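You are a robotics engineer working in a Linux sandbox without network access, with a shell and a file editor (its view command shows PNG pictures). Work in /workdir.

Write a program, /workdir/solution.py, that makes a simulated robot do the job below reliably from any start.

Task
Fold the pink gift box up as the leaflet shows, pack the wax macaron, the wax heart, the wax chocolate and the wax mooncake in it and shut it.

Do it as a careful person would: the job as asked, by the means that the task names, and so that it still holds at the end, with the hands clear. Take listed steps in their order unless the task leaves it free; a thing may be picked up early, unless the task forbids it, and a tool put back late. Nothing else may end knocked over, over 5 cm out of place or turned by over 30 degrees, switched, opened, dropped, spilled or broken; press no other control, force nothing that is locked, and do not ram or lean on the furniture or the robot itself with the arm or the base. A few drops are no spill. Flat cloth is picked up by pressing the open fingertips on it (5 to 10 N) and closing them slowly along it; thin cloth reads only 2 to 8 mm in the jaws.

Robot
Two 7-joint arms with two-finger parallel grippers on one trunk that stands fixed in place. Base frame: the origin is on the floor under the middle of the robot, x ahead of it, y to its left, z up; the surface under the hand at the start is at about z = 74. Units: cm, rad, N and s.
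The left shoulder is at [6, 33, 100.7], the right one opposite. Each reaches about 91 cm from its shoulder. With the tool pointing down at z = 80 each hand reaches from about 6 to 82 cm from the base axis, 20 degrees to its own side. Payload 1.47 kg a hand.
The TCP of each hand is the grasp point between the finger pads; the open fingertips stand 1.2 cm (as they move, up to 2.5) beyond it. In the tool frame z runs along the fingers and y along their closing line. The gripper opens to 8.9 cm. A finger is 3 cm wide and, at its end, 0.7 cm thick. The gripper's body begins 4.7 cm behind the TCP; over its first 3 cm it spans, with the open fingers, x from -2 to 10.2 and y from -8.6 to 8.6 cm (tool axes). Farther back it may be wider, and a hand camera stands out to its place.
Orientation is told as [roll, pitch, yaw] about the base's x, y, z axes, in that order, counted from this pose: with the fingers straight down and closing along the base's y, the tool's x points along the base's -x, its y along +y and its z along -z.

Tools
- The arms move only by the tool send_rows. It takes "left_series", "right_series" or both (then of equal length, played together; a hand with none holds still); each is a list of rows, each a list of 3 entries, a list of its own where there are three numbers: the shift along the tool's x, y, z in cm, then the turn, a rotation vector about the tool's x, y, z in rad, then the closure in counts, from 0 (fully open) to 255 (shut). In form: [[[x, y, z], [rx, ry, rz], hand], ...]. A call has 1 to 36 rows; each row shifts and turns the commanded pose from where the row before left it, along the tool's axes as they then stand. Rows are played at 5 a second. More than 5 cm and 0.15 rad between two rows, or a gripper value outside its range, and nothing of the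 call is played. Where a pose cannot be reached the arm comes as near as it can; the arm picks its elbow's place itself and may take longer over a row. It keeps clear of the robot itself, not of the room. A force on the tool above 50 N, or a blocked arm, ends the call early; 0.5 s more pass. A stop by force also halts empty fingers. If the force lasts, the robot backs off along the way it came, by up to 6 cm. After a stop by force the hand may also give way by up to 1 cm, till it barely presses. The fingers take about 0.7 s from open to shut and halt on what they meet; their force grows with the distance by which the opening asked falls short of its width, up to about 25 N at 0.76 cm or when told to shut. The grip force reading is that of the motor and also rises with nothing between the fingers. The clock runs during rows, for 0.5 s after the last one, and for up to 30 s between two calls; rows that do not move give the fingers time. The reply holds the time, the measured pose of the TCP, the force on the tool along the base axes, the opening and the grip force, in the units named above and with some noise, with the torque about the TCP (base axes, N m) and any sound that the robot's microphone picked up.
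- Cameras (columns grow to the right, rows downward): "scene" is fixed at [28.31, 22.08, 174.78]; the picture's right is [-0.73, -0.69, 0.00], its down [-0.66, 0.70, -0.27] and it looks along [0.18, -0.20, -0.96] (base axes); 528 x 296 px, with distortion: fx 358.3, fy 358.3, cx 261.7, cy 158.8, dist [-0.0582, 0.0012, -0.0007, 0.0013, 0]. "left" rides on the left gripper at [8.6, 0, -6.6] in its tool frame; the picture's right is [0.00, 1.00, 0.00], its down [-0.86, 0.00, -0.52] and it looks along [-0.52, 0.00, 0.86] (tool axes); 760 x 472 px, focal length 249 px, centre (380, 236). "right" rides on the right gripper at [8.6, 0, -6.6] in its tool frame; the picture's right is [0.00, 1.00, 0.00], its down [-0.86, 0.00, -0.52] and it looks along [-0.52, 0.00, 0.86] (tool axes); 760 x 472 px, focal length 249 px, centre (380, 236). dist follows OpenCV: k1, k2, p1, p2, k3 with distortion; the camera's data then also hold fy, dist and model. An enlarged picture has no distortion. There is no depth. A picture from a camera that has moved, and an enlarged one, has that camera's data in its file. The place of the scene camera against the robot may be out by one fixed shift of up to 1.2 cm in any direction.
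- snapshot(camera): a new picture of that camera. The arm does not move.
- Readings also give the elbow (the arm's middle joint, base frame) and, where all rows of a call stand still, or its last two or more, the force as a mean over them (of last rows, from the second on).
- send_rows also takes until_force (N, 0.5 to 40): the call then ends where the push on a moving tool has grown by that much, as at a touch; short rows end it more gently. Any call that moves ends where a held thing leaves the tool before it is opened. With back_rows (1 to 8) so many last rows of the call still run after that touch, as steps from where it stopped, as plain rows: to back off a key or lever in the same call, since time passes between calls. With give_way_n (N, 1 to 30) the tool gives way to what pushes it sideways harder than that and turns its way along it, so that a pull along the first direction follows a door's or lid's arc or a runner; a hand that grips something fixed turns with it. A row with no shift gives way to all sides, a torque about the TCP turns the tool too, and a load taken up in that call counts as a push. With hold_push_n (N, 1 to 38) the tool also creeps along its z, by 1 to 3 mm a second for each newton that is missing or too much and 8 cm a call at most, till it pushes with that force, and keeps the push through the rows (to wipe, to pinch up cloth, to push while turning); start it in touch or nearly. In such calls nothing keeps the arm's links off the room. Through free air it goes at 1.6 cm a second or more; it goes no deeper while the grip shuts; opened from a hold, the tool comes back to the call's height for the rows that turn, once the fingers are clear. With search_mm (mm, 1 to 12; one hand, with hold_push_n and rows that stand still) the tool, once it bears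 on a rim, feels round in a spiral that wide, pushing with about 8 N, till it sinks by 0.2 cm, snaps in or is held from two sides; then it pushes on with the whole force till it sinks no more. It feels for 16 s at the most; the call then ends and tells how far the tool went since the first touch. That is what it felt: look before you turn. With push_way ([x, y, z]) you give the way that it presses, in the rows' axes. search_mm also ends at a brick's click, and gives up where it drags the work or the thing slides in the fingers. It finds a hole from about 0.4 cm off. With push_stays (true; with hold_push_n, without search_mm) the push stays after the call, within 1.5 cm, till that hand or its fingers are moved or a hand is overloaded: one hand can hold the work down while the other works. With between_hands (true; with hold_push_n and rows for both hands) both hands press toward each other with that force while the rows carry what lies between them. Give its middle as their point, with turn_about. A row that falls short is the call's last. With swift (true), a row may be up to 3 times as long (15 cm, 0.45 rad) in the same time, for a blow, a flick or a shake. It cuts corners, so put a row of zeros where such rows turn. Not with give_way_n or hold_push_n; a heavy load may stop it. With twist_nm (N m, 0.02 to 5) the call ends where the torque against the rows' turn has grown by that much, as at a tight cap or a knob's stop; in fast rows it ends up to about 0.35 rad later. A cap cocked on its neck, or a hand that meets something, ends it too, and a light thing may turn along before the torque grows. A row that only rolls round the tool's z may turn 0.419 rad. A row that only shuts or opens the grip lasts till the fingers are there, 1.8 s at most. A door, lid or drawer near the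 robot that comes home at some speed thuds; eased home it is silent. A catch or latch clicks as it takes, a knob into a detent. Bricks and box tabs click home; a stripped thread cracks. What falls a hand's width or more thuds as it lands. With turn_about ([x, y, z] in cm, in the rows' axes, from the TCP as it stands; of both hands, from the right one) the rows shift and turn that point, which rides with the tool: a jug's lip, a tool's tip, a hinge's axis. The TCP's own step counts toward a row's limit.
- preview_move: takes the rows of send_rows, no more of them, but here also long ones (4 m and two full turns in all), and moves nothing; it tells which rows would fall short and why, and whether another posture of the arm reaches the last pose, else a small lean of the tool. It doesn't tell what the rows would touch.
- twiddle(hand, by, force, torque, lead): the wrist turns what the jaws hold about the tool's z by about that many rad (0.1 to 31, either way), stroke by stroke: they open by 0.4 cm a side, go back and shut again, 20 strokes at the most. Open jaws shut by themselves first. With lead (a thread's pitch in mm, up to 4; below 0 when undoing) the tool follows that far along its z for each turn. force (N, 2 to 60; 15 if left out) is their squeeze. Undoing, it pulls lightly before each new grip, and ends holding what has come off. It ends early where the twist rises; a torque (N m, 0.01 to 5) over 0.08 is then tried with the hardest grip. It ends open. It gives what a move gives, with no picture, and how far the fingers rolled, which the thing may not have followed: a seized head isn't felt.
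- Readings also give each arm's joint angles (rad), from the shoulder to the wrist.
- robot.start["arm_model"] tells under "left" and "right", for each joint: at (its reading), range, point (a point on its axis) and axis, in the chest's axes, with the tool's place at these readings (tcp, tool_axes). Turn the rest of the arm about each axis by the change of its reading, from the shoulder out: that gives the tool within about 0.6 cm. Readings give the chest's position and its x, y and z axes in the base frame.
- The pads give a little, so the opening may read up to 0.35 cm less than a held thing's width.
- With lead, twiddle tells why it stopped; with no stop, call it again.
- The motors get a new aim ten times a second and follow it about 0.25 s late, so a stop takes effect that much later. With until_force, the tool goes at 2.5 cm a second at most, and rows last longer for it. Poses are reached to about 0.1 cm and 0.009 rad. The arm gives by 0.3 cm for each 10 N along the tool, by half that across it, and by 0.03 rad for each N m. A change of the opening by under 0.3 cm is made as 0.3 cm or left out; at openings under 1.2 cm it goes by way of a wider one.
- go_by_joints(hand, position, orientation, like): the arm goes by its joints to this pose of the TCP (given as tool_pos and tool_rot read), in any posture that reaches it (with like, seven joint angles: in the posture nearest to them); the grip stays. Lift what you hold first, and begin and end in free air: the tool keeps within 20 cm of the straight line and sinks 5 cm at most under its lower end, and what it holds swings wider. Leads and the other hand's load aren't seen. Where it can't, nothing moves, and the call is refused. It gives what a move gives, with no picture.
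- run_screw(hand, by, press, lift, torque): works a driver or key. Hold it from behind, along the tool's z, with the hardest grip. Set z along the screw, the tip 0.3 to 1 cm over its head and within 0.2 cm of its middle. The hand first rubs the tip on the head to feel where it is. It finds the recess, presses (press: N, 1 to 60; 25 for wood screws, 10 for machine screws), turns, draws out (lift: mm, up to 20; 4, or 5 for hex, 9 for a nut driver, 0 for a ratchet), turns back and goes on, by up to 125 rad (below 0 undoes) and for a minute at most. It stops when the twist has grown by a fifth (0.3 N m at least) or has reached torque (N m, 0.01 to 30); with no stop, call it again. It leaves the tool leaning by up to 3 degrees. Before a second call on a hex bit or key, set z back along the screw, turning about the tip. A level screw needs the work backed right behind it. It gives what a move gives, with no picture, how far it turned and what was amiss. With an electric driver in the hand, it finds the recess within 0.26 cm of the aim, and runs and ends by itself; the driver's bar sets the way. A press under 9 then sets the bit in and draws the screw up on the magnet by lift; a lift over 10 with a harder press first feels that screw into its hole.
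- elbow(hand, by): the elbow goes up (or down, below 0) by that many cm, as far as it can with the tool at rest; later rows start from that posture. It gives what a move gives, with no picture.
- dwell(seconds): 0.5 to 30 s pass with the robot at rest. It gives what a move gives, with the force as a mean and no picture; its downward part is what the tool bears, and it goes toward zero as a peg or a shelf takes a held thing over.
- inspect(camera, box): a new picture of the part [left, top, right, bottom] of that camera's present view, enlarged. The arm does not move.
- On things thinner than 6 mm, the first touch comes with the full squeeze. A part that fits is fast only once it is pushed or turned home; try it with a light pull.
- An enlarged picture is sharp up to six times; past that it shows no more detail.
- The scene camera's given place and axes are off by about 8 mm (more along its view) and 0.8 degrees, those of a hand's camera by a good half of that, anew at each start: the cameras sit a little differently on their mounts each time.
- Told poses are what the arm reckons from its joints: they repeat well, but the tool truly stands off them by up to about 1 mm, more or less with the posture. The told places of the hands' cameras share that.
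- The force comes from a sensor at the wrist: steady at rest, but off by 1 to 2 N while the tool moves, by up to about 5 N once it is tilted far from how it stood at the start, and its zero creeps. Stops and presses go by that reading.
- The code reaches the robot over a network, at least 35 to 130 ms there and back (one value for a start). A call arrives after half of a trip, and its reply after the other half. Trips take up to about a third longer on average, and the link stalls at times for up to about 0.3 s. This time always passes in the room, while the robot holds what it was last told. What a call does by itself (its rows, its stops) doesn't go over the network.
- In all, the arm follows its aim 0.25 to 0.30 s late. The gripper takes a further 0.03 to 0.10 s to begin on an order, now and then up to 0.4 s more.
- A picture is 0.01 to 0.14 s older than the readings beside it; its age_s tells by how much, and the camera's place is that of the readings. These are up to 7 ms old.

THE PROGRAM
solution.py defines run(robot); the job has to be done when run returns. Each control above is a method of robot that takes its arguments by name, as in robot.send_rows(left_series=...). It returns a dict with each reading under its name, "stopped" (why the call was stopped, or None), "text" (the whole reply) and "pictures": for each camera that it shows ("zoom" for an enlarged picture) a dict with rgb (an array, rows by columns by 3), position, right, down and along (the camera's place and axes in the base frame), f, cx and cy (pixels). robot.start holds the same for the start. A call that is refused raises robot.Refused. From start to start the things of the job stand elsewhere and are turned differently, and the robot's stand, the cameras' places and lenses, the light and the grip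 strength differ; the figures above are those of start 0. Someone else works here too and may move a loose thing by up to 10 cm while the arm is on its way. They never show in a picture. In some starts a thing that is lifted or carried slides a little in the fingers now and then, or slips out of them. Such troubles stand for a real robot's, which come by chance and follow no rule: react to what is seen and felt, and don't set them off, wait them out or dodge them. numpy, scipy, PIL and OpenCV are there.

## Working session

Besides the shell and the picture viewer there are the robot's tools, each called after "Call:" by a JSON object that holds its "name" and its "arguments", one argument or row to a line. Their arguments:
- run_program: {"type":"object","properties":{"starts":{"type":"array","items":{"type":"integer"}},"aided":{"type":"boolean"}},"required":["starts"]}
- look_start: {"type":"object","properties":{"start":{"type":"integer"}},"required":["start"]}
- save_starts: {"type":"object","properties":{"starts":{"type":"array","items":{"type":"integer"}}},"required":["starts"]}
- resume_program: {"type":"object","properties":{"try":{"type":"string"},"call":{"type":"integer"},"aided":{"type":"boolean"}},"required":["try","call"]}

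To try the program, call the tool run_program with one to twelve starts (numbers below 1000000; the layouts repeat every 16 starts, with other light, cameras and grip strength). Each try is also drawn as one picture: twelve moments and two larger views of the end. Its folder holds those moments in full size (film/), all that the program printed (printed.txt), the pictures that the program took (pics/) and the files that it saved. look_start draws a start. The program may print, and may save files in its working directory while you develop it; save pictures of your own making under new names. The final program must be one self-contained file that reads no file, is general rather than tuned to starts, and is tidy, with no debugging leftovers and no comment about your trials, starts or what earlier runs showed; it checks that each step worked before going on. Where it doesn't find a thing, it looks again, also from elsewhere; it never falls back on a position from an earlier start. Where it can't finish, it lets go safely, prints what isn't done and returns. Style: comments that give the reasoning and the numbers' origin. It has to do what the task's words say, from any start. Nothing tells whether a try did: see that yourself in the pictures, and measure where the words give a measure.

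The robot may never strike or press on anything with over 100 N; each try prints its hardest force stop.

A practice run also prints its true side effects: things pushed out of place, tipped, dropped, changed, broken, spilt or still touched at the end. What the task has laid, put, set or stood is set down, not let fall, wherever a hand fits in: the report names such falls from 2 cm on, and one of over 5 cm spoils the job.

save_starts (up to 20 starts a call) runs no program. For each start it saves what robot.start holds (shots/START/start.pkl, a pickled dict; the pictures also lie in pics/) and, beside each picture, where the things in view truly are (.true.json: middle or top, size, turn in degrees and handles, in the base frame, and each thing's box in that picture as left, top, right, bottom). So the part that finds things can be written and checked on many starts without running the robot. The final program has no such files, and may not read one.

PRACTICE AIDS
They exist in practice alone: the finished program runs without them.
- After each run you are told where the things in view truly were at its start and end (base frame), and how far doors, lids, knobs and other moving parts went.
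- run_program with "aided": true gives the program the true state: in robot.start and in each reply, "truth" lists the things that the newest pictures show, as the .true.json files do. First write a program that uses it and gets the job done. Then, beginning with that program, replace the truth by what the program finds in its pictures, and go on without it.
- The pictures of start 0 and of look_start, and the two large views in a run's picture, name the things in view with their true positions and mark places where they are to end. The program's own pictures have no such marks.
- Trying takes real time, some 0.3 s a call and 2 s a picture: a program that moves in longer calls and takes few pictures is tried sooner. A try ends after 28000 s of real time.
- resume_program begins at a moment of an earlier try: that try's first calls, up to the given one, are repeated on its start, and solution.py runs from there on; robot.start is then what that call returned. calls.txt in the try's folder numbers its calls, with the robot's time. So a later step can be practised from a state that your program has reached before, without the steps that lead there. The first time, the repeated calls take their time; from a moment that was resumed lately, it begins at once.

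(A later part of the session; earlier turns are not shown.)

Call:
{"name": "run_program", "arguments": {
  "starts": [61,62,63,64,65,66,67,68,69,70,71,72],
  "aided": true
}}

```text
start 61: the program ran to its end; ended at 912 s after 541 calls; force stops 0; side effects: none; picture: runs/099_start61/film.png
truly, at the start (base frame, cm): pink gift box middle [47.9, 1.2, 74.1], turned -166.0 degrees; wax macaron middle [37.7, 25.3, 75.0], turned 164.0 degrees; pink gift box inside top [47.9, 1.1, 74.3], turned -166.0 degrees; wax heart middle [53.5, 25.8, 74.9], turned 42.0 degrees; wax chocolate middle [50.7, -27.1, 74.8], turned -28.0 degrees; wax mooncake middle [64.5, -29.8, 74.9], turned -53.0 degrees; pink gift box right lid wing middle [43.2, -15.9, 74.1], turned to 0.0 degrees (shut 90.0, open 0.0); pink gift box right back ear middle [40.5, -8.6, 74.1], turned to 0.0 degrees (shut 90.0, open 0.0); pink gift box lid middle [51.5, -13.6, 74.1], turned to -0.0 degrees (shut 90.0, open 0.0); pink gift box lid flap middle [53.2, -20.3, 74.1], turned to 0.0 degrees (shut 90.0, open 0.0); pink gift box back wall middle [49.8, -6.4, 74.1], turned to -0.0 degrees (shut 90.0, open 0.0); pink gift box right front ear middle [36.7, 6.7, 74.1], turned to -0.0 degrees (shut 90.0, open 0.0); pink gift box inner wall middle [44.9, 13.3, 74.1], turned to 0.0 degrees (shut 90.0, open 0.0); pink gift box wall top middle [45.5, 11.1, 74.1], turned to -0.0 degrees (shut 90.0, open 0.0); pink gift box front wall middle [46.0, 8.9, 74.1], turned to -0.0 degrees (shut 90.0, open 0.0); pink gift box right side middle [38.6, -1.1, 74.1], turned to 0.0 degrees (shut 90.0, open 0.0)
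truly, at the end (base frame, cm): pink gift box middle [47.3, 2.7, 74.1], turned -176.0 degrees; pink gift box inside top [47.3, 2.5, 74.3], turned -176.0 degrees; core pin middle [42.0, 35.5, 77.3], turned -90.0 degrees; core pin middle [42.0, 39.5, 77.3], turned -90.0 degrees; core pin middle [42.0, 43.5, 77.3], turned -90.0 degrees; pin block middle [42.0, 41.5, 75.0], turned -90.0 degrees; brass thumb nut middle [52.0, 37.5, 74.8], turned -90.0 degrees; pink gift box wall top middle [46.9, 8.3, 78.0], turned to 91.8 degrees (shut 90.0, open 0.0); pink gift box front wall middle [46.9, 8.6, 76.1], turned to 89.3 degrees (shut 90.0, open 0.0); pink gift box inner wall middle [46.9, 8.0, 76.1], turned to 88.9 degrees (shut 90.0, open 0.0); pink gift box lid flap middle [47.0, 7.5, 76.4], turned to 83.6 degrees (shut 90.0, open 0.0); pink gift box left front ear middle [52.2, 8.6, 76.1], turned to 89.5 degrees (shut 90.0, open 0.0); pink gift box lid middle [47.3, 2.0, 78.0], turned to 93.9 degrees (shut 90.0, open 0.0); pink gift box back wall middle [47.7, -3.3, 76.1], turned to 86.8 degrees (shut 90.0, open 0.0); pink gift box right side middle [39.6, 2.2, 76.1], turned to 89.2 degrees (shut 90.0, open 0.0); pink gift box left lid wing middle [54.3, 2.7, 76.6], turned to 98.7 degrees (shut 90.0, open 0.0)
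truly, parts that move: pink gift box right lid wing turns from 90 (shut) to 0 (open) degrees: 0 at the start, 0 to 161.5 on the way, 96.7 at the end; pink gift box right back ear turns from 90 (shut) to 0 (open) degrees: 0 at the start, -28 to 156.5 on the way, 89.2 at the end; pink gift box lid turns from 90 (shut) to 0 (open) degrees: -0 at the start, -3.1 to 93.9 on the way, 93.9 at the end; pink gift box lid flap turns from 90 (shut) to 0 (open) degrees: 0 at the start, -5.5 to 108.8 on the way, 83.6 at the end; pink gift box back wall turns from 90 (shut) to 0 (open) degrees: -0 at the start, -0 to 90.7 on the way, 86.8 at the end; pink gift box right front ear turns from 90 (shut) to 0 (open) degrees: -0 at the start, -28.1 to 155.1 on the way, 89.5 at the end; pink gift box inner wall turns from 90 (shut) to 0 (open) degrees: 0 at the start, 0 to 104.7 on the way, 88.9 at the end; pink gift box wall top turns from 90 (shut) to 0 (open) degrees: -0 at the start, -0.2 to 98.5 on the way, 91.8 at the end
541 end calls 541 clock 911.8 real 1089

start 62: the program ran to its end; ended at 1025 s after 585 calls; force stops 0; side effects: none; picture: runs/099_start62/film.png
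truly, at the start (base frame, cm): pink gift box middle [63.1, 4.4, 74.1], turned 160.0 degrees; wax macaron middle [71.9, 28.5, 75.0], turned -45.0 degrees; pink gift box inside top [63.1, 4.3, 74.3], turned 160.0 degrees; wax heart middle [57.0, 25.4, 74.9], turned -31.0 degrees; wax chocolate middle [53.9, -22.6, 74.8], turned -170.0 degrees; wax mooncake middle [56.1, -28.9, 74.9], turned -151.0 degrees; core pin middle [52.0, 35.5, 77.3], turned -90.0 degrees; core pin middle [52.0, 39.5, 77.3], turned -90.0 degrees; pink gift box right front ear middle [56.8, 15.2, 74.1], turned to -0.0 degrees (shut 90.0, open 0.0); core pin middle [52.0, 43.5, 77.3], turned -90.0 degrees; pink gift box lid flap middle [55.6, -16.4, 74.1], turned to 0.0 degrees (shut 90.0, open 0.0); pin block middle [52.0, 41.5, 75.0], turned -90.0 degrees; pink gift box right side middle [54.1, 7.7, 74.1], turned to 0.0 degrees (shut 90.0, open 0.0); brass thumb nut middle [62.0, 37.5, 74.8], turned -90.0 degrees; pink gift box right lid wing middle [49.8, -7.2, 74.1], turned to 0.0 degrees (shut 90.0, open 0.0); core pin middle [52.0, 47.5, 77.3], turned -90.0 degrees
truly, at the end (base frame, cm): pink gift box middle [52.5, 1.4, 74.1], turned -177.0 degrees; pink gift box inside top [52.5, 1.3, 74.3], turned -177.0 degrees; core pin middle [52.0, 35.5, 77.3], turned -90.0 degrees; core pin middle [52.0, 39.5, 77.3], turned -90.0 degrees; pin block middle [52.0, 41.5, 75.0], turned -90.0 degrees; pink gift box wall top middle [52.3, 7.0, 78.0], turned to 92.6 degrees (shut 90.0, open 0.0); pink gift box front wall middle [52.2, 7.4, 76.1], turned to 89.3 degrees (shut 90.0, open 0.0); pink gift box inner wall middle [52.3, 6.7, 76.1], turned to 88.0 degrees (shut 90.0, open 0.0); pink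 gift box lid flap middle [52.3, 6.3, 76.4], turned to 83.4 degrees (shut 90.0, open 0.0); pink gift box back wall middle [52.8, -4.6, 76.1], turned to 86.8 degrees (shut 90.0, open 0.0); pink gift box left front ear middle [57.5, 7.3, 76.1], turned to 89.5 degrees (shut 90.0, open 0.0); pink gift box right side middle [44.9, 1.1, 76.1], turned to 89.3 degrees (shut 90.0, open 0.0); pink gift box right lid wing middle [45.5, 0.6, 76.5], turned to 95.9 degrees (shut 90.0, open 0.0); pink gift box lid middle [52.6, 0.7, 78.0], turned to 94.1 degrees (shut 90.0, open 0.0); pink gift box left back ear middle [58.2, -3.9, 76.1], turned to 89.2 degrees (shut 90.0, open 0.0); pink gift box left lid wing middle [59.6, 1.3, 76.6], turned to 97.3 degrees (shut 90.0, open 0.0)
truly, parts that move: pink gift box right front ear turns from 90 (shut) to 0 (open) degrees: -0 at the start, -32.1 to 153.1 on the way, 89.5 at the end; pink gift box lid flap turns from 90 (shut) to 0 (open) degrees: 0 at the start, -9.7 to 108.1 on the way, 83.4 at the end; pink gift box right side turns from 90 (shut) to 0 (open) degrees: 0 at the start, -0.3 to 147.3 on the way, 89.3 at the end; pink gift box right lid wing turns from 90 (shut) to 0 (open) degrees: 0 at the start, 0 to 160.3 on the way, 95.9 at the end; pink gift box right back ear turns from 90 (shut) to 0 (open) degrees: 0 at the start, -32 to 156.4 on the way, 89.2 at the end; pink gift box front wall turns from 90 (shut) to 0 (open) degrees: -0 at the start, -0.1 to 90.7 on the way, 89.3 at the end; pink gift box wall top turns from 90 (shut) to 0 (open) degrees: -0 at the start, -0.3 to 98.2 on the way, 92.6 at the end; pink gift box lid turns from 90 (shut) to 0 (open) degrees: -0 at the start, -1.2 to 94.2 on the way, 94.1 at the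 end
585 end calls 585 clock 1025.0 real 1139

start 63: the program ran to its end; ended at 1524 s after 879 calls; force stops 0; side effects: none; picture: runs/099_start63/film.png
truly, at the start (base frame, cm): pink gift box middle [50.9, 0.7, 74.1], turned -172.0 degrees; wax macaron middle [67.8, 24.8, 75.0], turned -24.0 degrees; pink gift box inside top [50.9, 0.6, 74.3], turned -172.0 degrees; wax heart middle [53.1, 23.1, 74.9], turned -122.0 degrees; wax chocolate middle [56.0, -31.1, 74.8], turned -4.0 degrees; wax mooncake middle [66.3, -30.9, 74.9], turned 6.0 degrees; core pin middle [47.0, 30.5, 77.3], turned -90.0 degrees; pink gift box inner wall middle [49.2, 13.0, 74.1], turned to 0.0 degrees (shut 90.0, open 0.0); core pin middle [47.0, 34.5, 77.3], turned -90.0 degrees; pink gift box wall top middle [49.5, 10.8, 74.1], turned to -0.0 degrees (shut 90.0, open 0.0); pink gift box right front ear middle [40.3, 7.3, 74.1], turned to -0.0 degrees (shut 90.0, open 0.0); pink gift box front wall middle [49.8, 8.5, 74.1], turned to -0.0 degrees (shut 90.0, open 0.0); pink gift box right lid wing middle [44.6, -15.8, 74.1], turned to 0.0 degrees (shut 90.0, open 0.0); core pin middle [47.0, 38.5, 77.3], turned -90.0 degrees; pink gift box right back ear middle [42.5, -8.3, 74.1], turned to 0.0 degrees (shut 90.0, open 0.0); pink gift box lid flap middle [54.0, -21.2, 74.1], turned to 0.0 degrees (shut 90.0, open 0.0)
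truly, at the end (base frame, cm): pink gift box middle [47.2, -0.3, 74.1], turned -178.0 degrees; wax macaron middle [50.4, -3.1, 75.3], turned -25.0 degrees; pink gift box inside top [47.2, -0.4, 74.3], turned -178.0 degrees; wax heart middle [43.5, -3.9, 75.2], turned -48.0 degrees; wax chocolate middle [65.4, 8.9, 74.8], turned -3.0 degrees; wax mooncake middle [65.5, 4.2, 74.9], turned 0.0 degrees; pink gift box lid flap middle [47.8, -17.8, 85.0], turned to 38.7 degrees (shut 90.0, open 0.0); core pin middle [47.0, 30.5, 77.3], turned -90.0 degrees; core pin middle [47.0, 34.5, 77.3], turned -90.0 degrees; core pin middle [47.0, 38.5, 77.3], turned -90.0 degrees; pink gift box right lid wing middle [40.6, -12.9, 81.3], turned to 97.3 degrees (shut 90.0, open 0.0); core pin middle [47.0, 42.5, 77.3], turned -90.0 degrees; pin block middle [47.0, 36.5, 75.0], turned -90.0 degrees; pink gift box lid middle [47.7, -13.3, 80.1], turned to -0.2 degrees (shut 90.0, open 0.0); pink gift box left lid wing middle [54.6, -12.4, 81.3], turned to 99.1 degrees (shut 90.0, open 0.0); brass thumb nut middle [57.0, 32.5, 74.8], turned -90.0 degrees
truly, parts that move: pink gift box inner wall turns from 90 (shut) to 0 (open) degrees: 0 at the start, 0 to 108.3 on the way, 89.8 at the end; pink gift box wall top turns from 90 (shut) to 0 (open) degrees: -0 at the start, -0.3 to 98.6 on the way, 89.2 at the end; pink gift box right front ear turns from 90 (shut) to 0 (open) degrees: -0 at the start, -27.9 to 153.8 on the way, 89.5 at the end; pink gift box front wall turns from 90 (shut) to 0 (open) degrees: -0 at the start, -0.1 to 90.8 on the way, 89.2 at the end; pink gift box right lid wing turns from 90 (shut) to 0 (open) degrees: 0 at the start, 0 to 162.5 on the way, 97.3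 at the end; pink gift box right back ear turns from 90 (shut) to 0 (open) degrees: 0 at the start, -27.9 to 154.4 on the way, 89.5 at the end; pink gift box lid flap turns from 90 (shut) to 0 (open) degrees: 0 at the start, -7.8 to 68.1 on the way, 38.7 at the end; pink gift box left front ear turns from 90 (shut) to 0 (open) degrees: -0 at the start, -21.5 to 151.9 on the way, 89.5 at the end
524 Trying again, since the chocolate could not be carried to its place
640 Trying again, since the chocolate could not be carried to its place
756 Trying again, since the chocolate could not be carried to its place
872 Trying again, since the chocolate could not be carried to its place
876 Stopped, since it did not work in four tries. Not done: pack the sweets; shut the lid.
879 end calls 879 clock 1523.7 real 1485

start 64: the program ran to its end; ended at 968 s after 578 calls; force stops 0; side effects: none; picture: runs/099_start64/film.png
truly, at the start (base frame, cm): pink gift box middle [49.5, -2.1, 74.1], turned -167.0 degrees; wax macaron middle [52.2, 24.7, 75.0], turned -151.0 degrees; pink gift box inside top [49.5, -2.2, 74.3], turned -167.0 degrees; wax heart middle [64.6, 36.2, 74.9], turned 125.0 degrees; wax chocolate middle [62.0, -28.6, 74.8], turned 67.0 degrees; wax mooncake middle [43.3, -27.6, 74.9], turned -128.0 degrees; core pin middle [47.0, 35.5, 77.3], turned -90.0 degrees; pink gift box inner wall middle [46.6, 10.0, 74.1], turned to 0.0 degrees (shut 90.0, open 0.0); pink gift box wall top middle [47.1, 7.8, 74.1], turned to -0.0 degrees (shut 90.0, open 0.0); core pin middle [47.0, 39.5, 77.3], turned -90.0 degrees; pink gift box front wall middle [47.7, 5.6, 74.1], turned to -0.0 degrees (shut 90.0, open 0.0); pink gift box right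 lid wing middle [44.7, -19.1, 74.1], turned to 0.0 degrees (shut 90.0, open 0.0); pink gift box left front ear middle [57.0, 7.9, 74.1], turned to -0.0 degrees (shut 90.0, open 0.0); pink gift box right back ear middle [42.0, -11.9, 74.1], turned to 0.0 degrees (shut 90.0, open 0.0); pink gift box right front ear middle [38.3, 3.5, 74.1], turned to -0.0 degrees (shut 90.0, open 0.0); core pin middle [47.0, 43.5, 77.3], turned -90.0 degrees
truly, at the end (base frame, cm): pink gift box middle [47.3, 1.1, 74.1], turned -175.0 degrees; pink gift box inside top [47.3, 0.9, 74.3], turned -175.0 degrees; core pin middle [47.0, 35.5, 77.3], turned -90.0 degrees; pin block middle [47.0, 41.5, 75.0], turned -90.0 degrees; core pin middle [47.0, 47.5, 77.3], turned -90.0 degrees; brass thumb nut middle [57.0, 37.5, 74.8], turned -90.0 degrees; pink gift box wall top middle [46.8, 6.7, 78.0], turned to 92.2 degrees (shut 90.0, open 0.0); brass thumb nut middle [57.0, 45.0, 74.8], turned -90.0 degrees; pink gift box front wall middle [46.8, 7.0, 76.1], turned to 89.3 degrees (shut 90.0, open 0.0); pink gift box inner wall middle [46.9, 6.4, 76.1], turned to 88.5 degrees (shut 90.0, open 0.0); pink gift box lid flap middle [46.9, 5.9, 76.5], turned to 84.1 degrees (shut 90.0, open 0.0); pink gift box left front ear middle [52.1, 7.1, 76.1], turned to 89.5 degrees (shut 90.0, open 0.0); pink gift box back wall middle [47.8, -4.9, 76.1], turned to 86.8 degrees (shut 90.0, open 0.0); pink gift box left back ear middle [53.2, -4.0, 76.1], turned to 89.2 degrees (shut 90.0, open 0.0); pink gift box lid middle [47.4, 0.4, 78.0], turned to 93.4 degrees (shut 90.0, open 0.0); pink gift box right side middle [39.6, 0.5, 76.1], turned to 89.3 degrees (shut 90.0, open 0.0)
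truly, parts that move: pink gift box inner wall turns from 90 (shut) to 0 (open) degrees: 0 at the start, 0 to 110.1 on the way, 88.5 at the end; pink gift box wall top turns from 90 (shut) to 0 (open) degrees: -0 at the start, -0.1 to 98.7 on the way, 92.2 at the end; pink gift box front wall turns from 90 (shut) to 0 (open) degrees: -0 at the start, -0 to 90.8 on the way, 89.3 at the end; pink gift box right lid wing turns from 90 (shut) to 0 (open) degrees: 0 at the start, -0.1 to 160.8 on the way, 95.5 at the end; pink gift box left front ear turns from 90 (shut) to 0 (open) degrees: -0 at the start, -20.3 to 153.4 on the way, 89.5 at the end; pink gift box right back ear turns from 90 (shut) to 0 (open) degrees: 0 at the start, -29.7 to 152.4 on the way, 89.2 at the end; pink gift box right front ear turns from 90 (shut) to 0 (open) degrees: -0 at the start, -29.7 to 152.6 on the way, 89.5 at the end; pink gift box lid turns from 90 (shut) to 0 (open) degrees: -0 at the start, -3.2 to 93.5 on the way, 93.4 at the end
578 end calls 578 clock 968.0 real 1138

start 65: the program ran to its end; ended at 950 s after 560 calls; force stops 0; side effects: none; picture: runs/099_start65/film.png
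truly, at the start (base frame, cm): pink gift box middle [43.9, -6.8, 74.1], turned 168.0 degrees; wax macaron middle [34.3, 20.4, 75.0], turned -105.0 degrees; pink gift box inside top [43.8, -7.0, 74.3], turned 168.0 degrees; wax heart middle [46.1, 23.7, 74.9], turned 133.0 degrees; wax chocolate middle [40.8, -44.1, 74.8], turned 107.0 degrees; wax mooncake middle [67.7, -29.0, 74.9], turned -156.0 degrees; pink gift box lid flap middle [39.1, -28.4, 74.1], turned to 0.0 degrees (shut 90.0, open 0.0); pink gift box left lid wing middle [49.0, -23.7, 74.1], turned to 0.0 degrees (shut 90.0, open 0.0); pink gift box lid middle [40.6, -21.7, 74.1], turned to -0.0 degrees (shut 90.0, open 0.0); pink gift box inner wall middle [46.5, 5.3, 74.1], turned to 0.0 degrees (shut 90.0, open 0.0); pink gift box wall top middle [46.1, 3.1, 74.1], turned to -0.0 degrees (shut 90.0, open 0.0); pink gift box front wall middle [45.6, 0.9, 74.1], turned to -0.0 degrees (shut 90.0, open 0.0); pink gift box right front ear middle [36.2, 3.1, 74.1], turned to -0.0 degrees (shut 90.0, open 0.0); pink gift box right lid wing middle [32.1, -20.1, 74.1], turned to 0.0 degrees (shut 90.0, open 0.0); pink gift box left front ear middle [55.0, -1.0, 74.1], turned to -0.0 degrees (shut 90.0, open 0.0); pink gift box back wall middle [42.2, -14.5, 74.1], turned to -0.0 degrees (shut 90.0, open 0.0)
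truly, at the end (base frame, cm): pink gift box middle [45.4, 0.8, 74.1], turned -177.0 degrees; pink gift box inside top [45.4, 0.7, 74.3], turned -177.0 degrees; core pin middle [37.0, 30.5, 77.3], turned -90.0 degrees; core pin middle [37.0, 34.5, 77.3], turned -90.0 degrees; core pin middle [37.0, 38.5, 77.3], turned -90.0 degrees; brass thumb nut middle [47.0, 32.5, 74.8], turned -90.0 degrees; core pin middle [37.0, 42.5, 77.3], turned -90.0 degrees; pin block middle [37.0, 36.5, 75.0], turned -90.0 degrees; brass thumb nut middle [47.0, 40.0, 74.8], turned -90.0 degrees; pink gift box wall top middle [45.2, 6.4, 78.0], turned to 92.3 degrees (shut 90.0, open 0.0); pink gift box front wall middle [45.1, 6.8, 76.1], turned to 89.3 degrees (shut 90.0, open 0.0); pink gift box inner wall middle [45.2, 6.1, 76.1], turned to 88.4 degrees (shut 90.0, open 0.0); pink gift box lid flap middle [45.2, 5.6, 76.5], turned to 84.0 degrees (shut 90.0, open 0.0); pink gift box back wall middle [45.7, -5.2, 76.1], turned to 86.8 degrees (shut 90.0, open 0.0); pink gift box left back ear middle [51.2, -4.5, 76.1], turned to 89.2 degrees (shut 90.0, open 0.0); pink gift box lid middle [45.5, 0.1, 78.0], turned to 93.5 degrees (shut 90.0, open 0.0)
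truly, parts that move: pink gift box lid flap turns from 90 (shut) to 0 (open) degrees: 0 at the start, -7.7 to 103.9 on the way, 84 at the end; pink gift box left lid wing turns from 90 (shut) to 0 (open) degrees: 0 at the start, -0.3 to 159.1 on the way, 94.9 at the end; pink gift box lid turns from 90 (shut) to 0 (open) degrees: -0 at the start, -3.4 to 93.5 on the way, 93.5 at the end; pink gift box inner wall turns from 90 (shut) to 0 (open) degrees: 0 at the start, 0 to 108.2 on the way, 88.4 at the end; pink gift box wall top turns from 90 (shut) to 0 (open) degrees: -0 at the start, -0.2 to 98.4 on the way, 92.3 at the end; pink gift box front wall turns from 90 (shut) to 0 (open) degrees: -0 at the start, -0.1 to 90.8 on the way, 89.3 at the end; pink gift box right front ear turns from 90 (shut) to 0 (open) degrees: -0 at the start, -27.9 to 154.4 on the way, 89.5 at the end; pink gift box right lid wing turns from 90 (shut) to 0 (open) degrees: 0 at the start, 0 to 161.6 on the way, 96.4 at the end
560 end calls 560 clock 950.4 real 1088

start 66: the program ran to its end; ended at 940 s after 555 calls; force stops 0; side effects: none; picture: runs/099_start66/film.png
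truly, at the start (base frame, cm): pink gift box middle [48.9, -6.1, 74.1], turned 177.0 degrees; wax macaron middle [53.3, 21.7, 75.0], turned -23.0 degrees; pink gift box inside top [48.9, -6.3, 74.3], turned 177.0 degrees; wax heart middle [69.8, 13.6, 74.9], turned -86.0 degrees; wax chocolate middle [51.3, -37.0, 74.8], turned 177.0 degrees; wax mooncake middle [69.5, -30.0, 74.9], turned -21.0 degrees; pink gift box right front ear middle [39.7, 2.4, 74.1], turned to -0.0 degrees (shut 90.0, open 0.0); pink gift box right lid wing middle [39.5, -21.1, 74.1], turned to 0.0 degrees (shut 90.0, open 0.0); pink gift box inner wall middle [49.5, 6.3, 74.1], turned to 0.0 degrees (shut 90.0, open 0.0); pink gift box wall top middle [49.4, 4.0, 74.1], turned to -0.0 degrees (shut 90.0, open 0.0); pink gift box lid middle [48.1, -21.3, 74.1], turned to -0.0 degrees (shut 90.0, open 0.0); pink gift box lid flap middle [47.7, -28.2, 74.1], turned to 0.0 degrees (shut 90.0, open 0.0); pink gift box front wall middle [49.3, 1.8, 74.1], turned to -0.0 degrees (shut 90.0, open 0.0); pink gift box right back ear middle [38.9, -13.4, 74.1], turned to 0.0 degrees (shut 90.0, open 0.0); core pin middle [47.0, 30.5, 77.3], turned -90.0 degrees; pink gift box right side middle [39.3, -5.6, 74.1], turned to 0.0 degrees (shut 90.0, open 0.0)
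truly, at the end (base frame, cm): pink gift box middle [50.7, 0.7, 74.1], turned -177.0 degrees; pink gift box inside top [50.7, 0.6, 74.3], turned -177.0 degrees; core pin middle [47.0, 30.5, 77.3], turned -90.0 degrees; core pin middle [47.0, 34.5, 77.3], turned -90.0 degrees; core pin middle [47.0, 38.5, 77.3], turned -90.0 degrees; pin block middle [47.0, 36.5, 75.0], turned -90.0 degrees; brass thumb nut middle [57.0, 32.5, 74.8], turned -90.0 degrees; brass thumb nut middle [57.0, 40.0, 74.8], turned -90.0 degrees; pink gift box wall top middle [50.3, 6.3, 78.0], turned to 93.0 degrees (shut 90.0, open 0.0); pink gift box front wall middle [50.3, 6.7, 76.1], turned to 89.3 degrees (shut 90.0, open 0.0); pink gift box inner wall middle [50.3, 6.0, 76.1], turned to 87.7 degrees (shut 90.0, open 0.0); pink gift box lid flap middle [50.4, 5.5, 76.5], turned to 83.9 degrees (shut 90.0, open 0.0); pink gift box back wall middle [51.0, -5.3, 76.1], turned to 86.8 degrees (shut 90.0, open 0.0); pink gift box left front ear middle [55.6, 6.6, 76.1], turned to 89.5 degrees (shut 90.0, open 0.0); pink gift box left back ear middle [56.4, -4.5, 76.1], turned to 89.2 degrees (shut 90.0, open 0.0); pink gift box right lid wing middle [43.6, -0.2, 76.6], turned to 94.4 degrees (shut 90.0, open 0.0)
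truly, parts that move: pink gift box right front ear turns from 90 (shut) to 0 (open) degrees: -0 at the start, -45.9 to 154.6 on the way, 89.5 at the end; pink gift box right lid wing turns from 90 (shut) to 0 (open) degrees: 0 at the start, 0 to 161.8 on the way, 94.4 at the end; pink gift box inner wall turns from 90 (shut) to 0 (open) degrees: 0 at the start, 0 to 109.2 on the way, 87.7 at the end; pink gift box wall top turns from 90 (shut) to 0 (open) degrees: -0 at the start, -0 to 98.4 on the way, 93 at the end; pink gift box lid turns from 90 (shut) to 0 (open) degrees: -0 at the start, -3.5 to 93.7 on the way, 93.6 at the end; pink gift box lid flap turns from 90 (shut) to 0 (open) degrees: 0 at the start, -4.8 to 104.3 on the way, 83.9 at the end; pink gift box front wall turns from 90 (shut) to 0 (open) degrees: -0 at the start, -0 to 90.8 on the way, 89.3 at the end; pink gift box right back ear turns from 90 (shut) to 0 (open) degrees: 0 at the start, -45.9 to 156.9 on the way, 89.3 at the end
555 end calls 555 clock 940.0 real 1145

start 67: the program ran to its end; ended at 1127 s after 669 calls; force stops 0; side effects: none; picture: runs/099_start67/film.png
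truly, at the start (base frame, cm): pink gift box middle [65.9, -15.4, 74.1], turned 168.0 degrees; wax macaron middle [55.5, 5.7, 75.0], turned -136.0 degrees; pink gift box inside top [65.9, -15.5, 74.3], turned 168.0 degrees; wax heart middle [74.5, 8.1, 74.9], turned 71.0 degrees; wax chocolate middle [53.3, -42.9, 74.8], turned 159.0 degrees; wax mooncake middle [75.4, -29.4, 74.9], turned -165.0 degrees; core pin middle [57.0, 25.5, 77.3], turned -90.0 degrees; core pin middle [57.0, 29.5, 77.3], turned -90.0 degrees; core pin middle [57.0, 33.5, 77.3], turned -90.0 degrees; pin block middle [57.0, 31.5, 75.0], turned -90.0 degrees; pink gift box right front ear middle [58.2, -5.6, 74.1], turned to -0.0 degrees (shut 90.0, open 0.0); pink gift box right lid wing middle [54.3, -28.8, 74.1], turned to 0.0 degrees (shut 90.0, open 0.0); pink gift box right back ear middle [54.9, -21.1, 74.1], turned to 0.0 degrees (shut 90.0, open 0.0); core pin middle [57.0, 37.5, 77.3], turned -90.0 degrees; brass thumb nut middle [67.0, 27.5, 74.8], turned -90.0 degrees; pink gift box right side middle [56.5, -13.4, 74.1], turned to 0.0 degrees (shut 90.0, open 0.0)
truly, at the end (base frame, cm): pink gift box middle [56.3, 1.7, 74.1], turned -180.0 degrees; pink gift box inside top [56.3, 1.5, 74.3], turned -180.0 degrees; core pin middle [57.0, 29.5, 77.3], turned -90.0 degrees; core pin middle [57.0, 33.5, 77.3], turned -90.0 degrees; core pin middle [57.0, 25.5, 77.3], turned -90.0 degrees; core pin middle [57.0, 37.5, 77.3], turned -90.0 degrees; pin block middle [57.0, 31.5, 75.0], turned -90.0 degrees; pink gift box right front ear middle [51.0, 7.3, 76.1], turned to 89.5 degrees (shut 90.0, open 0.0); pink gift box wall top middle [56.3, 7.3, 78.0], turned to 91.7 degrees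 (shut 90.0, open 0.0); brass thumb nut middle [67.0, 27.5, 74.8], turned -90.0 degrees; pink gift box front wall middle [56.3, 7.6, 76.1], turned to 89.3 degrees (shut 90.0, open 0.0); brass thumb nut middle [67.0, 35.0, 74.8], turned -90.0 degrees; pink gift box lid flap middle [56.3, 6.5, 76.7], turned to 85.1 degrees (shut 90.0, open 0.0); pink gift box inner wall middle [56.3, 7.0, 76.1], turned to 88.9 degrees (shut 90.0, open 0.0); pink gift box right side middle [48.6, 1.7, 76.1], turned to 89.1 degrees (shut 90.0, open 0.0); pink gift box right lid wing middle [49.2, 1.2, 76.7], turned to 95.9 degrees (shut 90.0, open 0.0)
truly, parts that move: pink gift box right front ear turns from 90 (shut) to 0 (open) degrees: -0 at the start, -27.9 to 152.8 on the way, 89.5 at the end; pink gift box right lid wing turns from 90 (shut) to 0 (open) degrees: 0 at the start, -0.2 to 161.7 on the way, 95.9 at the end; pink gift box right back ear turns from 90 (shut) to 0 (open) degrees: 0 at the start, -27.9 to 150.3 on the way, 89.2 at the end; pink gift box right side turns from 90 (shut) to 0 (open) degrees: 0 at the start, -0.7 to 146.1 on the way, 89.1 at the end; pink gift box back wall turns from 90 (shut) to 0 (open) degrees: -0 at the start, -0 to 90.7 on the way, 86.7 at the end; pink gift box lid turns from 90 (shut) to 0 (open) degrees: -0 at the start, -0.8 to 92.3 on the way, 92.3 at the end; pink gift box left lid wing turns from 90 (shut) to 0 (open) degrees: 0 at the start, 0 to 162.4 on the way, 96.3 at the end; pink gift box lid flap turns from 90 (shut) to 0 (open) degrees: 0 at the start, -0.7 to 101.9 on the way, 85.1 at the end
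669 end calls 669 clock 1126.5 real 1202

start 68: the program ran to its end; ended at 981 s after 588 calls; force stops 0; side effects: none; picture: runs/099_start68/film.png
truly, at the start (base frame, cm): pink gift box middle [59.9, -5.9, 74.1], turned 150.0 degrees; wax macaron middle [58.1, 17.1, 75.0], turned -20.0 degrees; pink gift box inside top [59.9, -6.1, 74.3], turned 150.0 degrees; wax heart middle [75.4, 27.1, 74.9], turned -45.0 degrees; wax chocolate middle [66.9, -28.0, 74.8], turned 38.0 degrees; wax mooncake middle [48.8, -35.3, 74.9], turned -70.0 degrees; pink gift box right front ear middle [55.6, 5.8, 74.1], turned to -0.0 degrees (shut 90.0, open 0.0); pink gift box right side middle [51.6, -1.1, 74.1], turned to 0.0 degrees (shut 90.0, open 0.0); core pin middle [52.0, 35.5, 77.3], turned -90.0 degrees; pink gift box right back ear middle [47.7, -7.9, 74.1], turned to 0.0 degrees (shut 90.0, open 0.0); core pin middle [52.0, 39.5, 77.3], turned -90.0 degrees; pink gift box wall top middle [65.0, 2.9, 74.1], turned to -0.0 degrees (shut 90.0, open 0.0); pink gift box front wall middle [63.9, 0.9, 74.1], turned to -0.0 degrees (shut 90.0, open 0.0); pink gift box inner wall middle [66.1, 4.8, 74.1], turned to 0.0 degrees (shut 90.0, open 0.0); pink gift box right lid wing middle [44.8, -15.0, 74.1], turned to 0.0 degrees (shut 90.0, open 0.0); pink gift box lid flap middle [48.9, -25.1, 74.1], turned to 0.0 degrees (shut 90.0, open 0.0)
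truly, at the end (base frame, cm): pink gift box middle [52.0, 2.0, 74.1], turned -178.0 degrees; pink gift box inside top [52.1, 1.8, 74.3], turned -178.0 degrees; core pin middle [52.0, 35.5, 77.3], turned -90.0 degrees; core pin middle [52.0, 39.5, 77.3], turned -90.0 degrees; pin block middle [52.0, 41.5, 75.0], turned -90.0 degrees; pink gift box wall top middle [51.9, 7.6, 78.0], turned to 91.9 degrees (shut 90.0, open 0.0); brass thumb nut middle [62.0, 37.5, 74.8], turned -90.0 degrees; pink gift box front wall middle [51.8, 7.9, 76.1], turned to 89.3 degrees (shut 90.0, open 0.0); pink gift box inner wall middle [51.9, 7.2, 76.1], turned to 88.8 degrees (shut 90.0, open 0.0); pink gift box lid flap middle [51.9, 6.8, 76.5], turned to 84.0 degrees (shut 90.0, open 0.0); brass thumb nut middle [62.0, 45.0, 74.8], turned -90.0 degrees; pink gift box left front ear middle [57.1, 7.7, 76.1], turned to 89.5 degrees (shut 90.0, open 0.0); pink gift box back wall middle [52.3, -4.1, 76.1], turned to 86.8 degrees (shut 90.0, open 0.0); pink gift box right side middle [44.4, 1.7, 76.1], turned to 89.2 degrees (shut 90.0, open 0.0); pink gift box right lid wing middle [45.0, 1.2, 76.6], turned to 94.2 degrees (shut 90.0, open 0.0); pink gift box lid middle [52.1, 1.2, 78.0], turned to 93.4 degrees (shut 90.0, open 0.0)
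truly, parts that move: pink gift box right front ear turns from 90 (shut) to 0 (open) degrees: -0 at the start, -31 to 154.3 on the way, 89.5 at the end; pink gift box right side turns from 90 (shut) to 0 (open) degrees: 0 at the start, -0.5 to 147 on the way, 89.2 at the end; pink gift box right back ear turns from 90 (shut) to 0 (open) degrees: 0 at the start, -30.9 to 156.4 on the way, 89.2 at the end; pink gift box wall top turns from 90 (shut) to 0 (open) degrees: -0 at the start, -0.1 to 98.4 on the way, 91.9 at the end; pink gift box front wall turns from 90 (shut) to 0 (open) degrees: -0 at the start, -0.1 to 90.7 on the way, 89.3 at the end; pink gift box inner wall turns from 90 (shut) to 0 (open) degrees: 0 at the start, 0 to 110.2 on the way, 88.8 at the end; pink gift box right lid wing turns from 90 (shut) to 0 (open) degrees: 0 at the start, 0 to 159.8 on the way, 94.2 at the end; pink gift box lid flap turns from 90 (shut) to 0 (open) degrees: 0 at the start, -11.5 to 113.2 on the way, 84 at the end
588 end calls 588 clock 981.4 real 1180

start 69: the program ran to its end; ended at 1060 s after 613 calls; force stops 0; side effects: none; picture: runs/099_start69/film.png
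truly, at the start (base frame, cm): pink gift box middle [52.0, 1.0, 74.1], turned -149.0 degrees; wax macaron middle [66.8, 24.0, 75.0], turned -140.0 degrees; pink gift box inside top [52.0, 0.8, 74.3], turned -149.0 degrees; wax heart middle [44.8, 20.3, 74.9], turned -102.0 degrees; wax chocolate middle [65.7, -26.1, 74.8], turned 46.0 degrees; wax mooncake middle [54.2, -24.4, 74.9], turned 90.0 degrees; pink gift box right back ear middle [47.8, -10.6, 74.1], turned to 0.0 degrees (shut 90.0, open 0.0); pink gift box right lid wing middle [52.6, -16.7, 74.1], turned to 0.0 degrees (shut 90.0, open 0.0); pink gift box right side middle [43.7, -4.0, 74.1], turned to 0.0 degrees (shut 90.0, open 0.0); pink gift box inner wall middle [45.5, 11.6, 74.1], turned to 0.0 degrees (shut 90.0, open 0.0); pink gift box right front ear middle [39.6, 2.8, 74.1], turned to -0.0 degrees (shut 90.0, open 0.0); pink gift box wall top middle [46.7, 9.7, 74.1], turned to -0.0 degrees (shut 90.0, open 0.0); pink gift box front wall middle [47.9, 7.7, 74.1], turned to -0.0 degrees (shut 90.0, open 0.0); pink gift box back wall middle [56.0, -5.7, 74.1], turned to -0.0 degrees (shut 90.0, open 0.0); pink gift box lid middle [59.9, -12.0, 74.1], turned to -0.0 degrees (shut 90.0, open 0.0); core pin middle [47.0, 30.5, 77.3], turned -90.0 degrees
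truly, at the end (base frame, cm): pink gift box middle [47.4, 0.5, 74.1], turned -178.0 degrees; pink gift box inside top [47.4, 0.4, 74.3], turned -178.0 degrees; core pin middle [47.0, 30.5, 77.3], turned -90.0 degrees; core pin middle [47.0, 34.5, 77.3], turned -90.0 degrees; core pin middle [47.0, 38.5, 77.3], turned -90.0 degrees; pin block middle [47.0, 36.5, 75.0], turned -90.0 degrees; brass thumb nut middle [57.0, 32.5, 74.8], turned -90.0 degrees; brass thumb nut middle [57.0, 40.0, 74.8], turned -90.0 degrees; pink gift box wall top middle [47.2, 6.1, 78.0], turned to 91.7 degrees (shut 90.0, open 0.0); pink gift box front wall middle [47.2, 6.5, 76.1], turned to 89.3 degrees (shut 90.0, open 0.0); pink gift box inner wall middle [47.2, 5.8, 76.1], turned to 88.9 degrees (shut 90.0, open 0.0); pink gift box lid flap middle [47.2, 5.4, 76.5], turned to 84.3 degrees (shut 90.0, open 0.0); pink gift box back wall middle [47.7, -5.5, 76.1], turned to 86.7 degrees (shut 90.0, open 0.0); pink gift box left back ear middle [53.1, -4.9, 76.1], turned to 89.2 degrees (shut 90.0, open 0.0); pink gift box lid middle [47.4, -0.2, 78.1], turned to 93.2 degrees (shut 90.0, open 0.0); pink gift box right side middle [39.8, 0.2, 76.1], turned to 89.2 degrees (shut 90.0, open 0.0)
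truly, parts that move: pink gift box right back ear turns from 90 (shut) to 0 (open) degrees: 0 at the start, -28.1 to 152.8 on the way, 89.2 at the end; pink gift box right lid wing turns from 90 (shut) to 0 (open) degrees: 0 at the start, -0.3 to 164 on the way, 97 at the end; pink gift box right side turns from 90 (shut) to 0 (open) degrees: 0 at the start, -0.3 to 146.4 on the way, 89.2 at the end; pink gift box inner wall turns from 90 (shut) to 0 (open) degrees: 0 at the start, 0 to 108.4 on the way, 88.9 at the end; pink gift box right front ear turns from 90 (shut) to 0 (open) degrees: -0 at the start, -28.1 to 155.1 on the way, 89.5 at the end; pink gift box wall top turns from 90 (shut) to 0 (open) degrees: -0 at the start, -0.1 to 98.4 on the way, 91.7 at the end; pink gift box front wall turns from 90 (shut) to 0 (open) degrees: -0 at the start, -0.1 to 90.7 on the way, 89.3 at the end; pink gift box back wall turns from 90 (shut) to 0 (open) degrees: -0 at the start, -0 to 90.7 on the way, 86.7 at the end
613 end calls 613 clock 1059.9 real 1179

start 70: the program ran to its end; ended at 970 s after 549 calls; force stops 0; side effects: none; picture: runs/099_start70/film.png
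truly, at the start (base frame, cm): pink gift box middle [58.9, 0.7, 74.1], turned -180.0 degrees; wax macaron middle [56.9, 24.2, 75.0], turned -178.0 degrees; pink gift box inside top [58.9, 0.5, 74.3], turned -180.0 degrees; wax heart middle [70.4, 27.2, 74.9], turned 27.0 degrees; wax chocolate middle [62.6, -31.1, 74.8], turned -98.0 degrees; wax mooncake middle [55.1, -28.8, 74.9], turned 81.0 degrees; pink gift box right front ear middle [49.2, 8.6, 74.1], turned to -0.0 degrees (shut 90.0, open 0.0); pink gift box inner wall middle [58.8, 13.1, 74.1], turned to 0.0 degrees (shut 90.0, open 0.0); pink gift box right lid wing middle [50.4, -14.8, 74.1], turned to 0.0 degrees (shut 90.0, open 0.0); pink gift box wall top middle [58.8, 10.9, 74.1], turned to -0.0 degrees (shut 90.0, open 0.0); pink gift box right side middle [49.3, 0.6, 74.1], turned to 0.0 degrees (shut 90.0, open 0.0); core pin middle [52.0, 35.5, 77.3], turned -90.0 degrees; pink gift box front wall middle [58.8, 8.6, 74.1], turned to -0.0 degrees (shut 90.0, open 0.0); pink gift box right back ear middle [49.4, -7.2, 74.1], turned to 0.0 degrees (shut 90.0, open 0.0); core pin middle [52.0, 39.5, 77.3], turned -90.0 degrees; pink gift box lid middle [59.0, -14.5, 74.1], turned to -0.0 degrees (shut 90.0, open 0.0)
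truly, at the end (base frame, cm): pink gift box middle [51.5, 0.7, 74.1], turned -174.0 degrees; pink gift box inside top [51.5, 0.5, 74.3], turned -174.0 degrees; core pin middle [52.0, 35.5, 77.3], turned -90.0 degrees; pin block middle [52.0, 41.5, 75.0], turned -90.0 degrees; brass thumb nut middle [62.0, 37.5, 74.8], turned -90.0 degrees; pink gift box wall top middle [50.9, 6.3, 78.0], turned to 93.4 degrees (shut 90.0, open 0.0); pink gift box front wall middle [50.9, 6.6, 76.1], turned to 89.3 degrees (shut 90.0, open 0.0); pink gift box inner wall middle [50.9, 6.0, 76.1], turned to 87.3 degrees (shut 90.0, open 0.0); pink gift box lid flap middle [51.0, 5.5, 76.5], turned to 83.9 degrees (shut 90.0, open 0.0); brass thumb nut middle [62.0, 45.0, 74.8], turned -90.0 degrees; pink gift box back wall middle [52.0, -5.3, 76.1], turned to 86.8 degrees (shut 90.0, open 0.0); pink gift box right lid wing middle [44.4, -0.5, 76.6], turned to 94.5 degrees (shut 90.0, open 0.0); pink gift box left back ear middle [57.4, -4.3, 76.1], turned to 89.2 degrees (shut 90.0, open 0.0); pink gift box right side middle [43.8, -0.1, 76.1], turned to 89.5 degrees (shut 90.0, open 0.0); pink gift box lid middle [51.5, 0.0, 78.0], turned to 93.6 degrees (shut 90.0, open 0.0); pink gift box left lid wing middle [58.5, 0.9, 76.6], turned to 96.8 degrees (shut 90.0, open 0.0)
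truly, parts that move: pink gift box right front ear turns from 90 (shut) to 0 (open) degrees: -0 at the start, -26.4 to 153.2 on the way, 89.5 at the end; pink gift box inner wall turns from 90 (shut) to 0 (open) degrees: 0 at the start, 0 to 107.6 on the way, 87.3 at the end; pink gift box right lid wing turns from 90 (shut) to 0 (open) degrees: 0 at the start, -0.1 to 159.4 on the way, 94.5 at the end; pink gift box wall top turns from 90 (shut) to 0 (open) degrees: -0 at the start, -0.1 to 98.6 on the way, 93.4 at the end; pink gift box right side turns from 90 (shut) to 0 (open) degrees: 0 at the start, -0.6 to 145.3 on the way, 89.5 at the end; pink gift box front wall turns from 90 (shut) to 0 (open) degrees: -0 at the start, -0 to 90.9 on the way, 89.3 at the end; pink gift box right back ear turns from 90 (shut) to 0 (open) degrees: 0 at the start, -26.4 to 152 on the way, 89.2 at the end; pink gift box lid turns from 90 (shut) to 0 (open) degrees: -0 at the start, -0.5 to 93.6 on the way, 93.6 at the end
549 end calls 549 clock 969.6 real 1137

start 71: the program ran to its end; ended at 958 s after 569 calls; force stops 0; side effects: none; picture: runs/099_start71/film.png
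truly, at the start (base frame, cm): pink gift box middle [59.1, -0.5, 74.1], turned 164.0 degrees; wax macaron middle [56.3, 20.9, 75.0], turned 23.0 degrees; pink gift box inside top [59.1, -0.7, 74.3], turned 164.0 degrees; wax heart middle [69.5, 28.0, 74.9], turned -59.0 degrees; wax chocolate middle [58.4, -31.8, 74.8], turned 64.0 degrees; wax mooncake middle [75.9, -11.6, 74.9], turned 64.0 degrees; pink gift box right front ear middle [52.1, 9.8, 74.1], turned to -0.0 degrees (shut 90.0, open 0.0); core pin middle [57.0, 35.5, 77.3], turned -90.0 degrees; pink gift box right lid wing middle [46.6, -13.1, 74.1], turned to 0.0 degrees (shut 90.0, open 0.0); pink gift box right side middle [49.9, 2.1, 74.1], turned to 0.0 degrees (shut 90.0, open 0.0); pink gift box lid flap middle [53.1, -21.8, 74.1], turned to 0.0 degrees (shut 90.0, open 0.0); pink gift box lid middle [55.0, -15.2, 74.1], turned to -0.0 degrees (shut 90.0, open 0.0); core pin middle [57.0, 39.5, 77.3], turned -90.0 degrees; pink gift box inner wall middle [62.5, 11.4, 74.1], turned to 0.0 degrees (shut 90.0, open 0.0); pink gift box right back ear middle [47.8, -5.4, 74.1], turned to 0.0 degrees (shut 90.0, open 0.0); pink gift box wall top middle [61.9, 9.2, 74.1], turned to -0.0 degrees (shut 90.0, open 0.0)
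truly, at the end (base frame, cm): pink gift box middle [56.9, 2.0, 74.1], turned -180.0 degrees; pink gift box inside top [56.9, 1.8, 74.3], turned -180.0 degrees; core pin middle [57.0, 35.5, 77.3], turned -90.0 degrees; core pin middle [57.0, 39.5, 77.3], turned -90.0 degrees; core pin middle [57.0, 43.5, 77.3], turned -90.0 degrees; pin block middle [57.0, 41.5, 75.0], turned -90.0 degrees; core pin middle [57.0, 47.5, 77.3], turned -90.0 degrees; pink gift box right front ear middle [51.6, 7.5, 76.1], turned to 89.5 degrees (shut 90.0, open 0.0); pink gift box wall top middle [56.9, 7.6, 78.1], turned to 90.4 degrees (shut 90.0, open 0.0); pink gift box front wall middle [56.8, 7.9, 76.1], turned to 89.3 degrees (shut 90.0, open 0.0); pink gift box lid flap middle [56.9, 6.8, 76.6], turned to 84.5 degrees (shut 90.0, open 0.0); brass thumb nut middle [67.0, 37.5, 74.8], turned -90.0 degrees; pink gift box right side middle [49.2, 1.9, 76.1], turned to 89.1 degrees (shut 90.0, open 0.0); pink gift box right lid wing middle [49.8, 1.5, 76.7], turned to 94.9 degrees (shut 90.0, open 0.0); pink gift box back wall middle [56.9, -4.0, 76.1], turned to 86.7 degrees (shut 90.0, open 0.0); pink gift box left front ear middle [62.1, 7.6, 76.1], turned to 89.5 degrees (shut 90.0, open 0.0)
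truly, parts that move: pink gift box right front ear turns from 90 (shut) to 0 (open) degrees: -0 at the start, -25.8 to 154.2 on the way, 89.5 at the end; pink gift box right lid wing turns from 90 (shut) to 0 (open) degrees: 0 at the start, 0 to 159.8 on the way, 94.9 at the end; pink gift box right side turns from 90 (shut) to 0 (open) degrees: 0 at the start, 0 to 145.1 on the way, 89.1 at the end; pink gift box lid flap turns from 90 (shut) to 0 (open) degrees: 0 at the start, -9 to 106.4 on the way, 84.5 at the end; pink gift box lid turns from 90 (shut) to 0 (open) degrees: -0 at the start, -3.2 to 93 on the way, 93 at the end; pink gift box inner wall turns from 90 (shut) to 0 (open) degrees: 0 at the start, 0 to 108.9 on the way, 90.3 at the end; pink gift box right back ear turns from 90 (shut) to 0 (open) degrees: 0 at the start, -25.8 to 156.9 on the way, 89.2 at the end; pink gift box wall top turns from 90 (shut) to 0 (open) degrees: -0 at the start, -0.3 to 98.4 on the way, 90.4 at the end
569 end calls 569 clock 958.2 real 1153

start 72: the program ran to its end; ended at 1014 s after 618 calls; force stops 0; side effects: none; picture: runs/099_start72/film.png
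truly, at the start (base frame, cm): pink gift box middle [64.3, 4.9, 74.1], turned -171.0 degrees; wax macaron middle [56.9, 24.8, 75.0], turned 175.0 degrees; pink gift box inside top [64.3, 4.7, 74.3], turned -171.0 degrees; wax heart middle [67.6, 28.0, 74.9], turned -36.0 degrees; wax chocolate middle [52.8, -19.4, 74.8], turned -59.0 degrees; wax mooncake middle [46.1, -16.2, 74.9], turned -165.0 degrees; pink gift box right front ear middle [53.6, 11.3, 74.1], turned to -0.0 degrees (shut 90.0, open 0.0); core pin middle [52.0, 35.5, 77.3], turned -90.0 degrees; core pin middle [52.0, 39.5, 77.3], turned -90.0 degrees; pink gift box right side middle [54.8, 3.4, 74.1], turned to 0.0 degrees (shut 90.0, open 0.0); pink gift box inner wall middle [62.4, 17.2, 74.1], turned to 0.0 degrees (shut 90.0, open 0.0); pink gift box wall top middle [62.8, 14.9, 74.1], turned to -0.0 degrees (shut 90.0, open 0.0); pink gift box front wall middle [63.1, 12.7, 74.1], turned to -0.0 degrees (shut 90.0, open 0.0); pink gift box right back ear middle [56.0, -4.3, 74.1], turned to 0.0 degrees (shut 90.0, open 0.0); core pin middle [52.0, 43.5, 77.3], turned -90.0 degrees; pink gift box right lid wing middle [58.1, -11.7, 74.1], turned to 0.0 degrees (shut 90.0, open 0.0)
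truly, at the end (base frame, cm): pink gift box middle [51.8, 1.8, 74.1], turned -177.0 degrees; pink gift box inside top [51.8, 1.6, 74.3], turned -177.0 degrees; core pin middle [52.0, 35.5, 77.3], turned -90.0 degrees; core pin middle [52.0, 39.5, 77.3], turned -90.0 degrees; core pin middle [52.0, 43.5, 77.3], turned -90.0 degrees; pin block middle [52.0, 41.5, 75.0], turned -90.0 degrees; pink gift box wall top middle [51.5, 7.4, 78.0], turned to 91.6 degrees (shut 90.0, open 0.0); brass thumb nut middle [62.0, 37.5, 74.8], turned -90.0 degrees; pink gift box front wall middle [51.5, 7.7, 76.1], turned to 89.3 degrees (shut 90.0, open 0.0); pink gift box lid flap middle [51.6, 6.6, 76.6], turned to 84.4 degrees (shut 90.0, open 0.0); pink gift box inner wall middle [51.5, 7.0, 76.1], turned to 89.1 degrees (shut 90.0, open 0.0); brass thumb nut middle [62.0, 45.0, 74.8], turned -90.0 degrees; pink gift box back wall middle [52.2, -4.2, 76.1], turned to 86.7 degrees (shut 90.0, open 0.0); pink gift box right side middle [44.2, 1.3, 76.1], turned to 89.2 degrees (shut 90.0, open 0.0); pink gift box right lid wing middle [44.7, 0.9, 76.7], turned to 90.7 degrees (shut 90.0, open 0.0); pink gift box lid middle [51.9, 1.1, 78.1], turned to 93.1 degrees (shut 90.0, open 0.0)
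truly, parts that move: pink gift box right front ear turns from 90 (shut) to 0 (open) degrees: -0 at the start, -27.1 to 155.6 on the way, 89.5 at the end; pink gift box right side turns from 90 (shut) to 0 (open) degrees: 0 at the start, 0 to 145.5 on the way, 89.2 at the end; pink gift box inner wall turns from 90 (shut) to 0 (open) degrees: 0 at the start, -0.1 to 105.7 on the way, 89.1 at the end; pink gift box wall top turns from 90 (shut) to 0 (open) degrees: -0 at the start, -0.2 to 98.2 on the way, 91.6 at the end; pink gift box front wall turns from 90 (shut) to 0 (open) degrees: -0 at the start, -0.1 to 90.8 on the way, 89.3 at the end; pink gift box right back ear turns from 90 (shut) to 0 (open) degrees: 0 at the start, -27 to 155.9 on the way, 89.2 at the end; pink gift box right lid wing turns from 90 (shut) to 0 (open) degrees: 0 at the start, 0 to 160.4 on the way, 90.7 at the end; pink gift box lid flap turns from 90 (shut) to 0 (open) degrees: 0 at the start, -11.8 to 105.6 on the way, 84.4 at the end
618 end calls 618 clock 1014.4 real 1196
```

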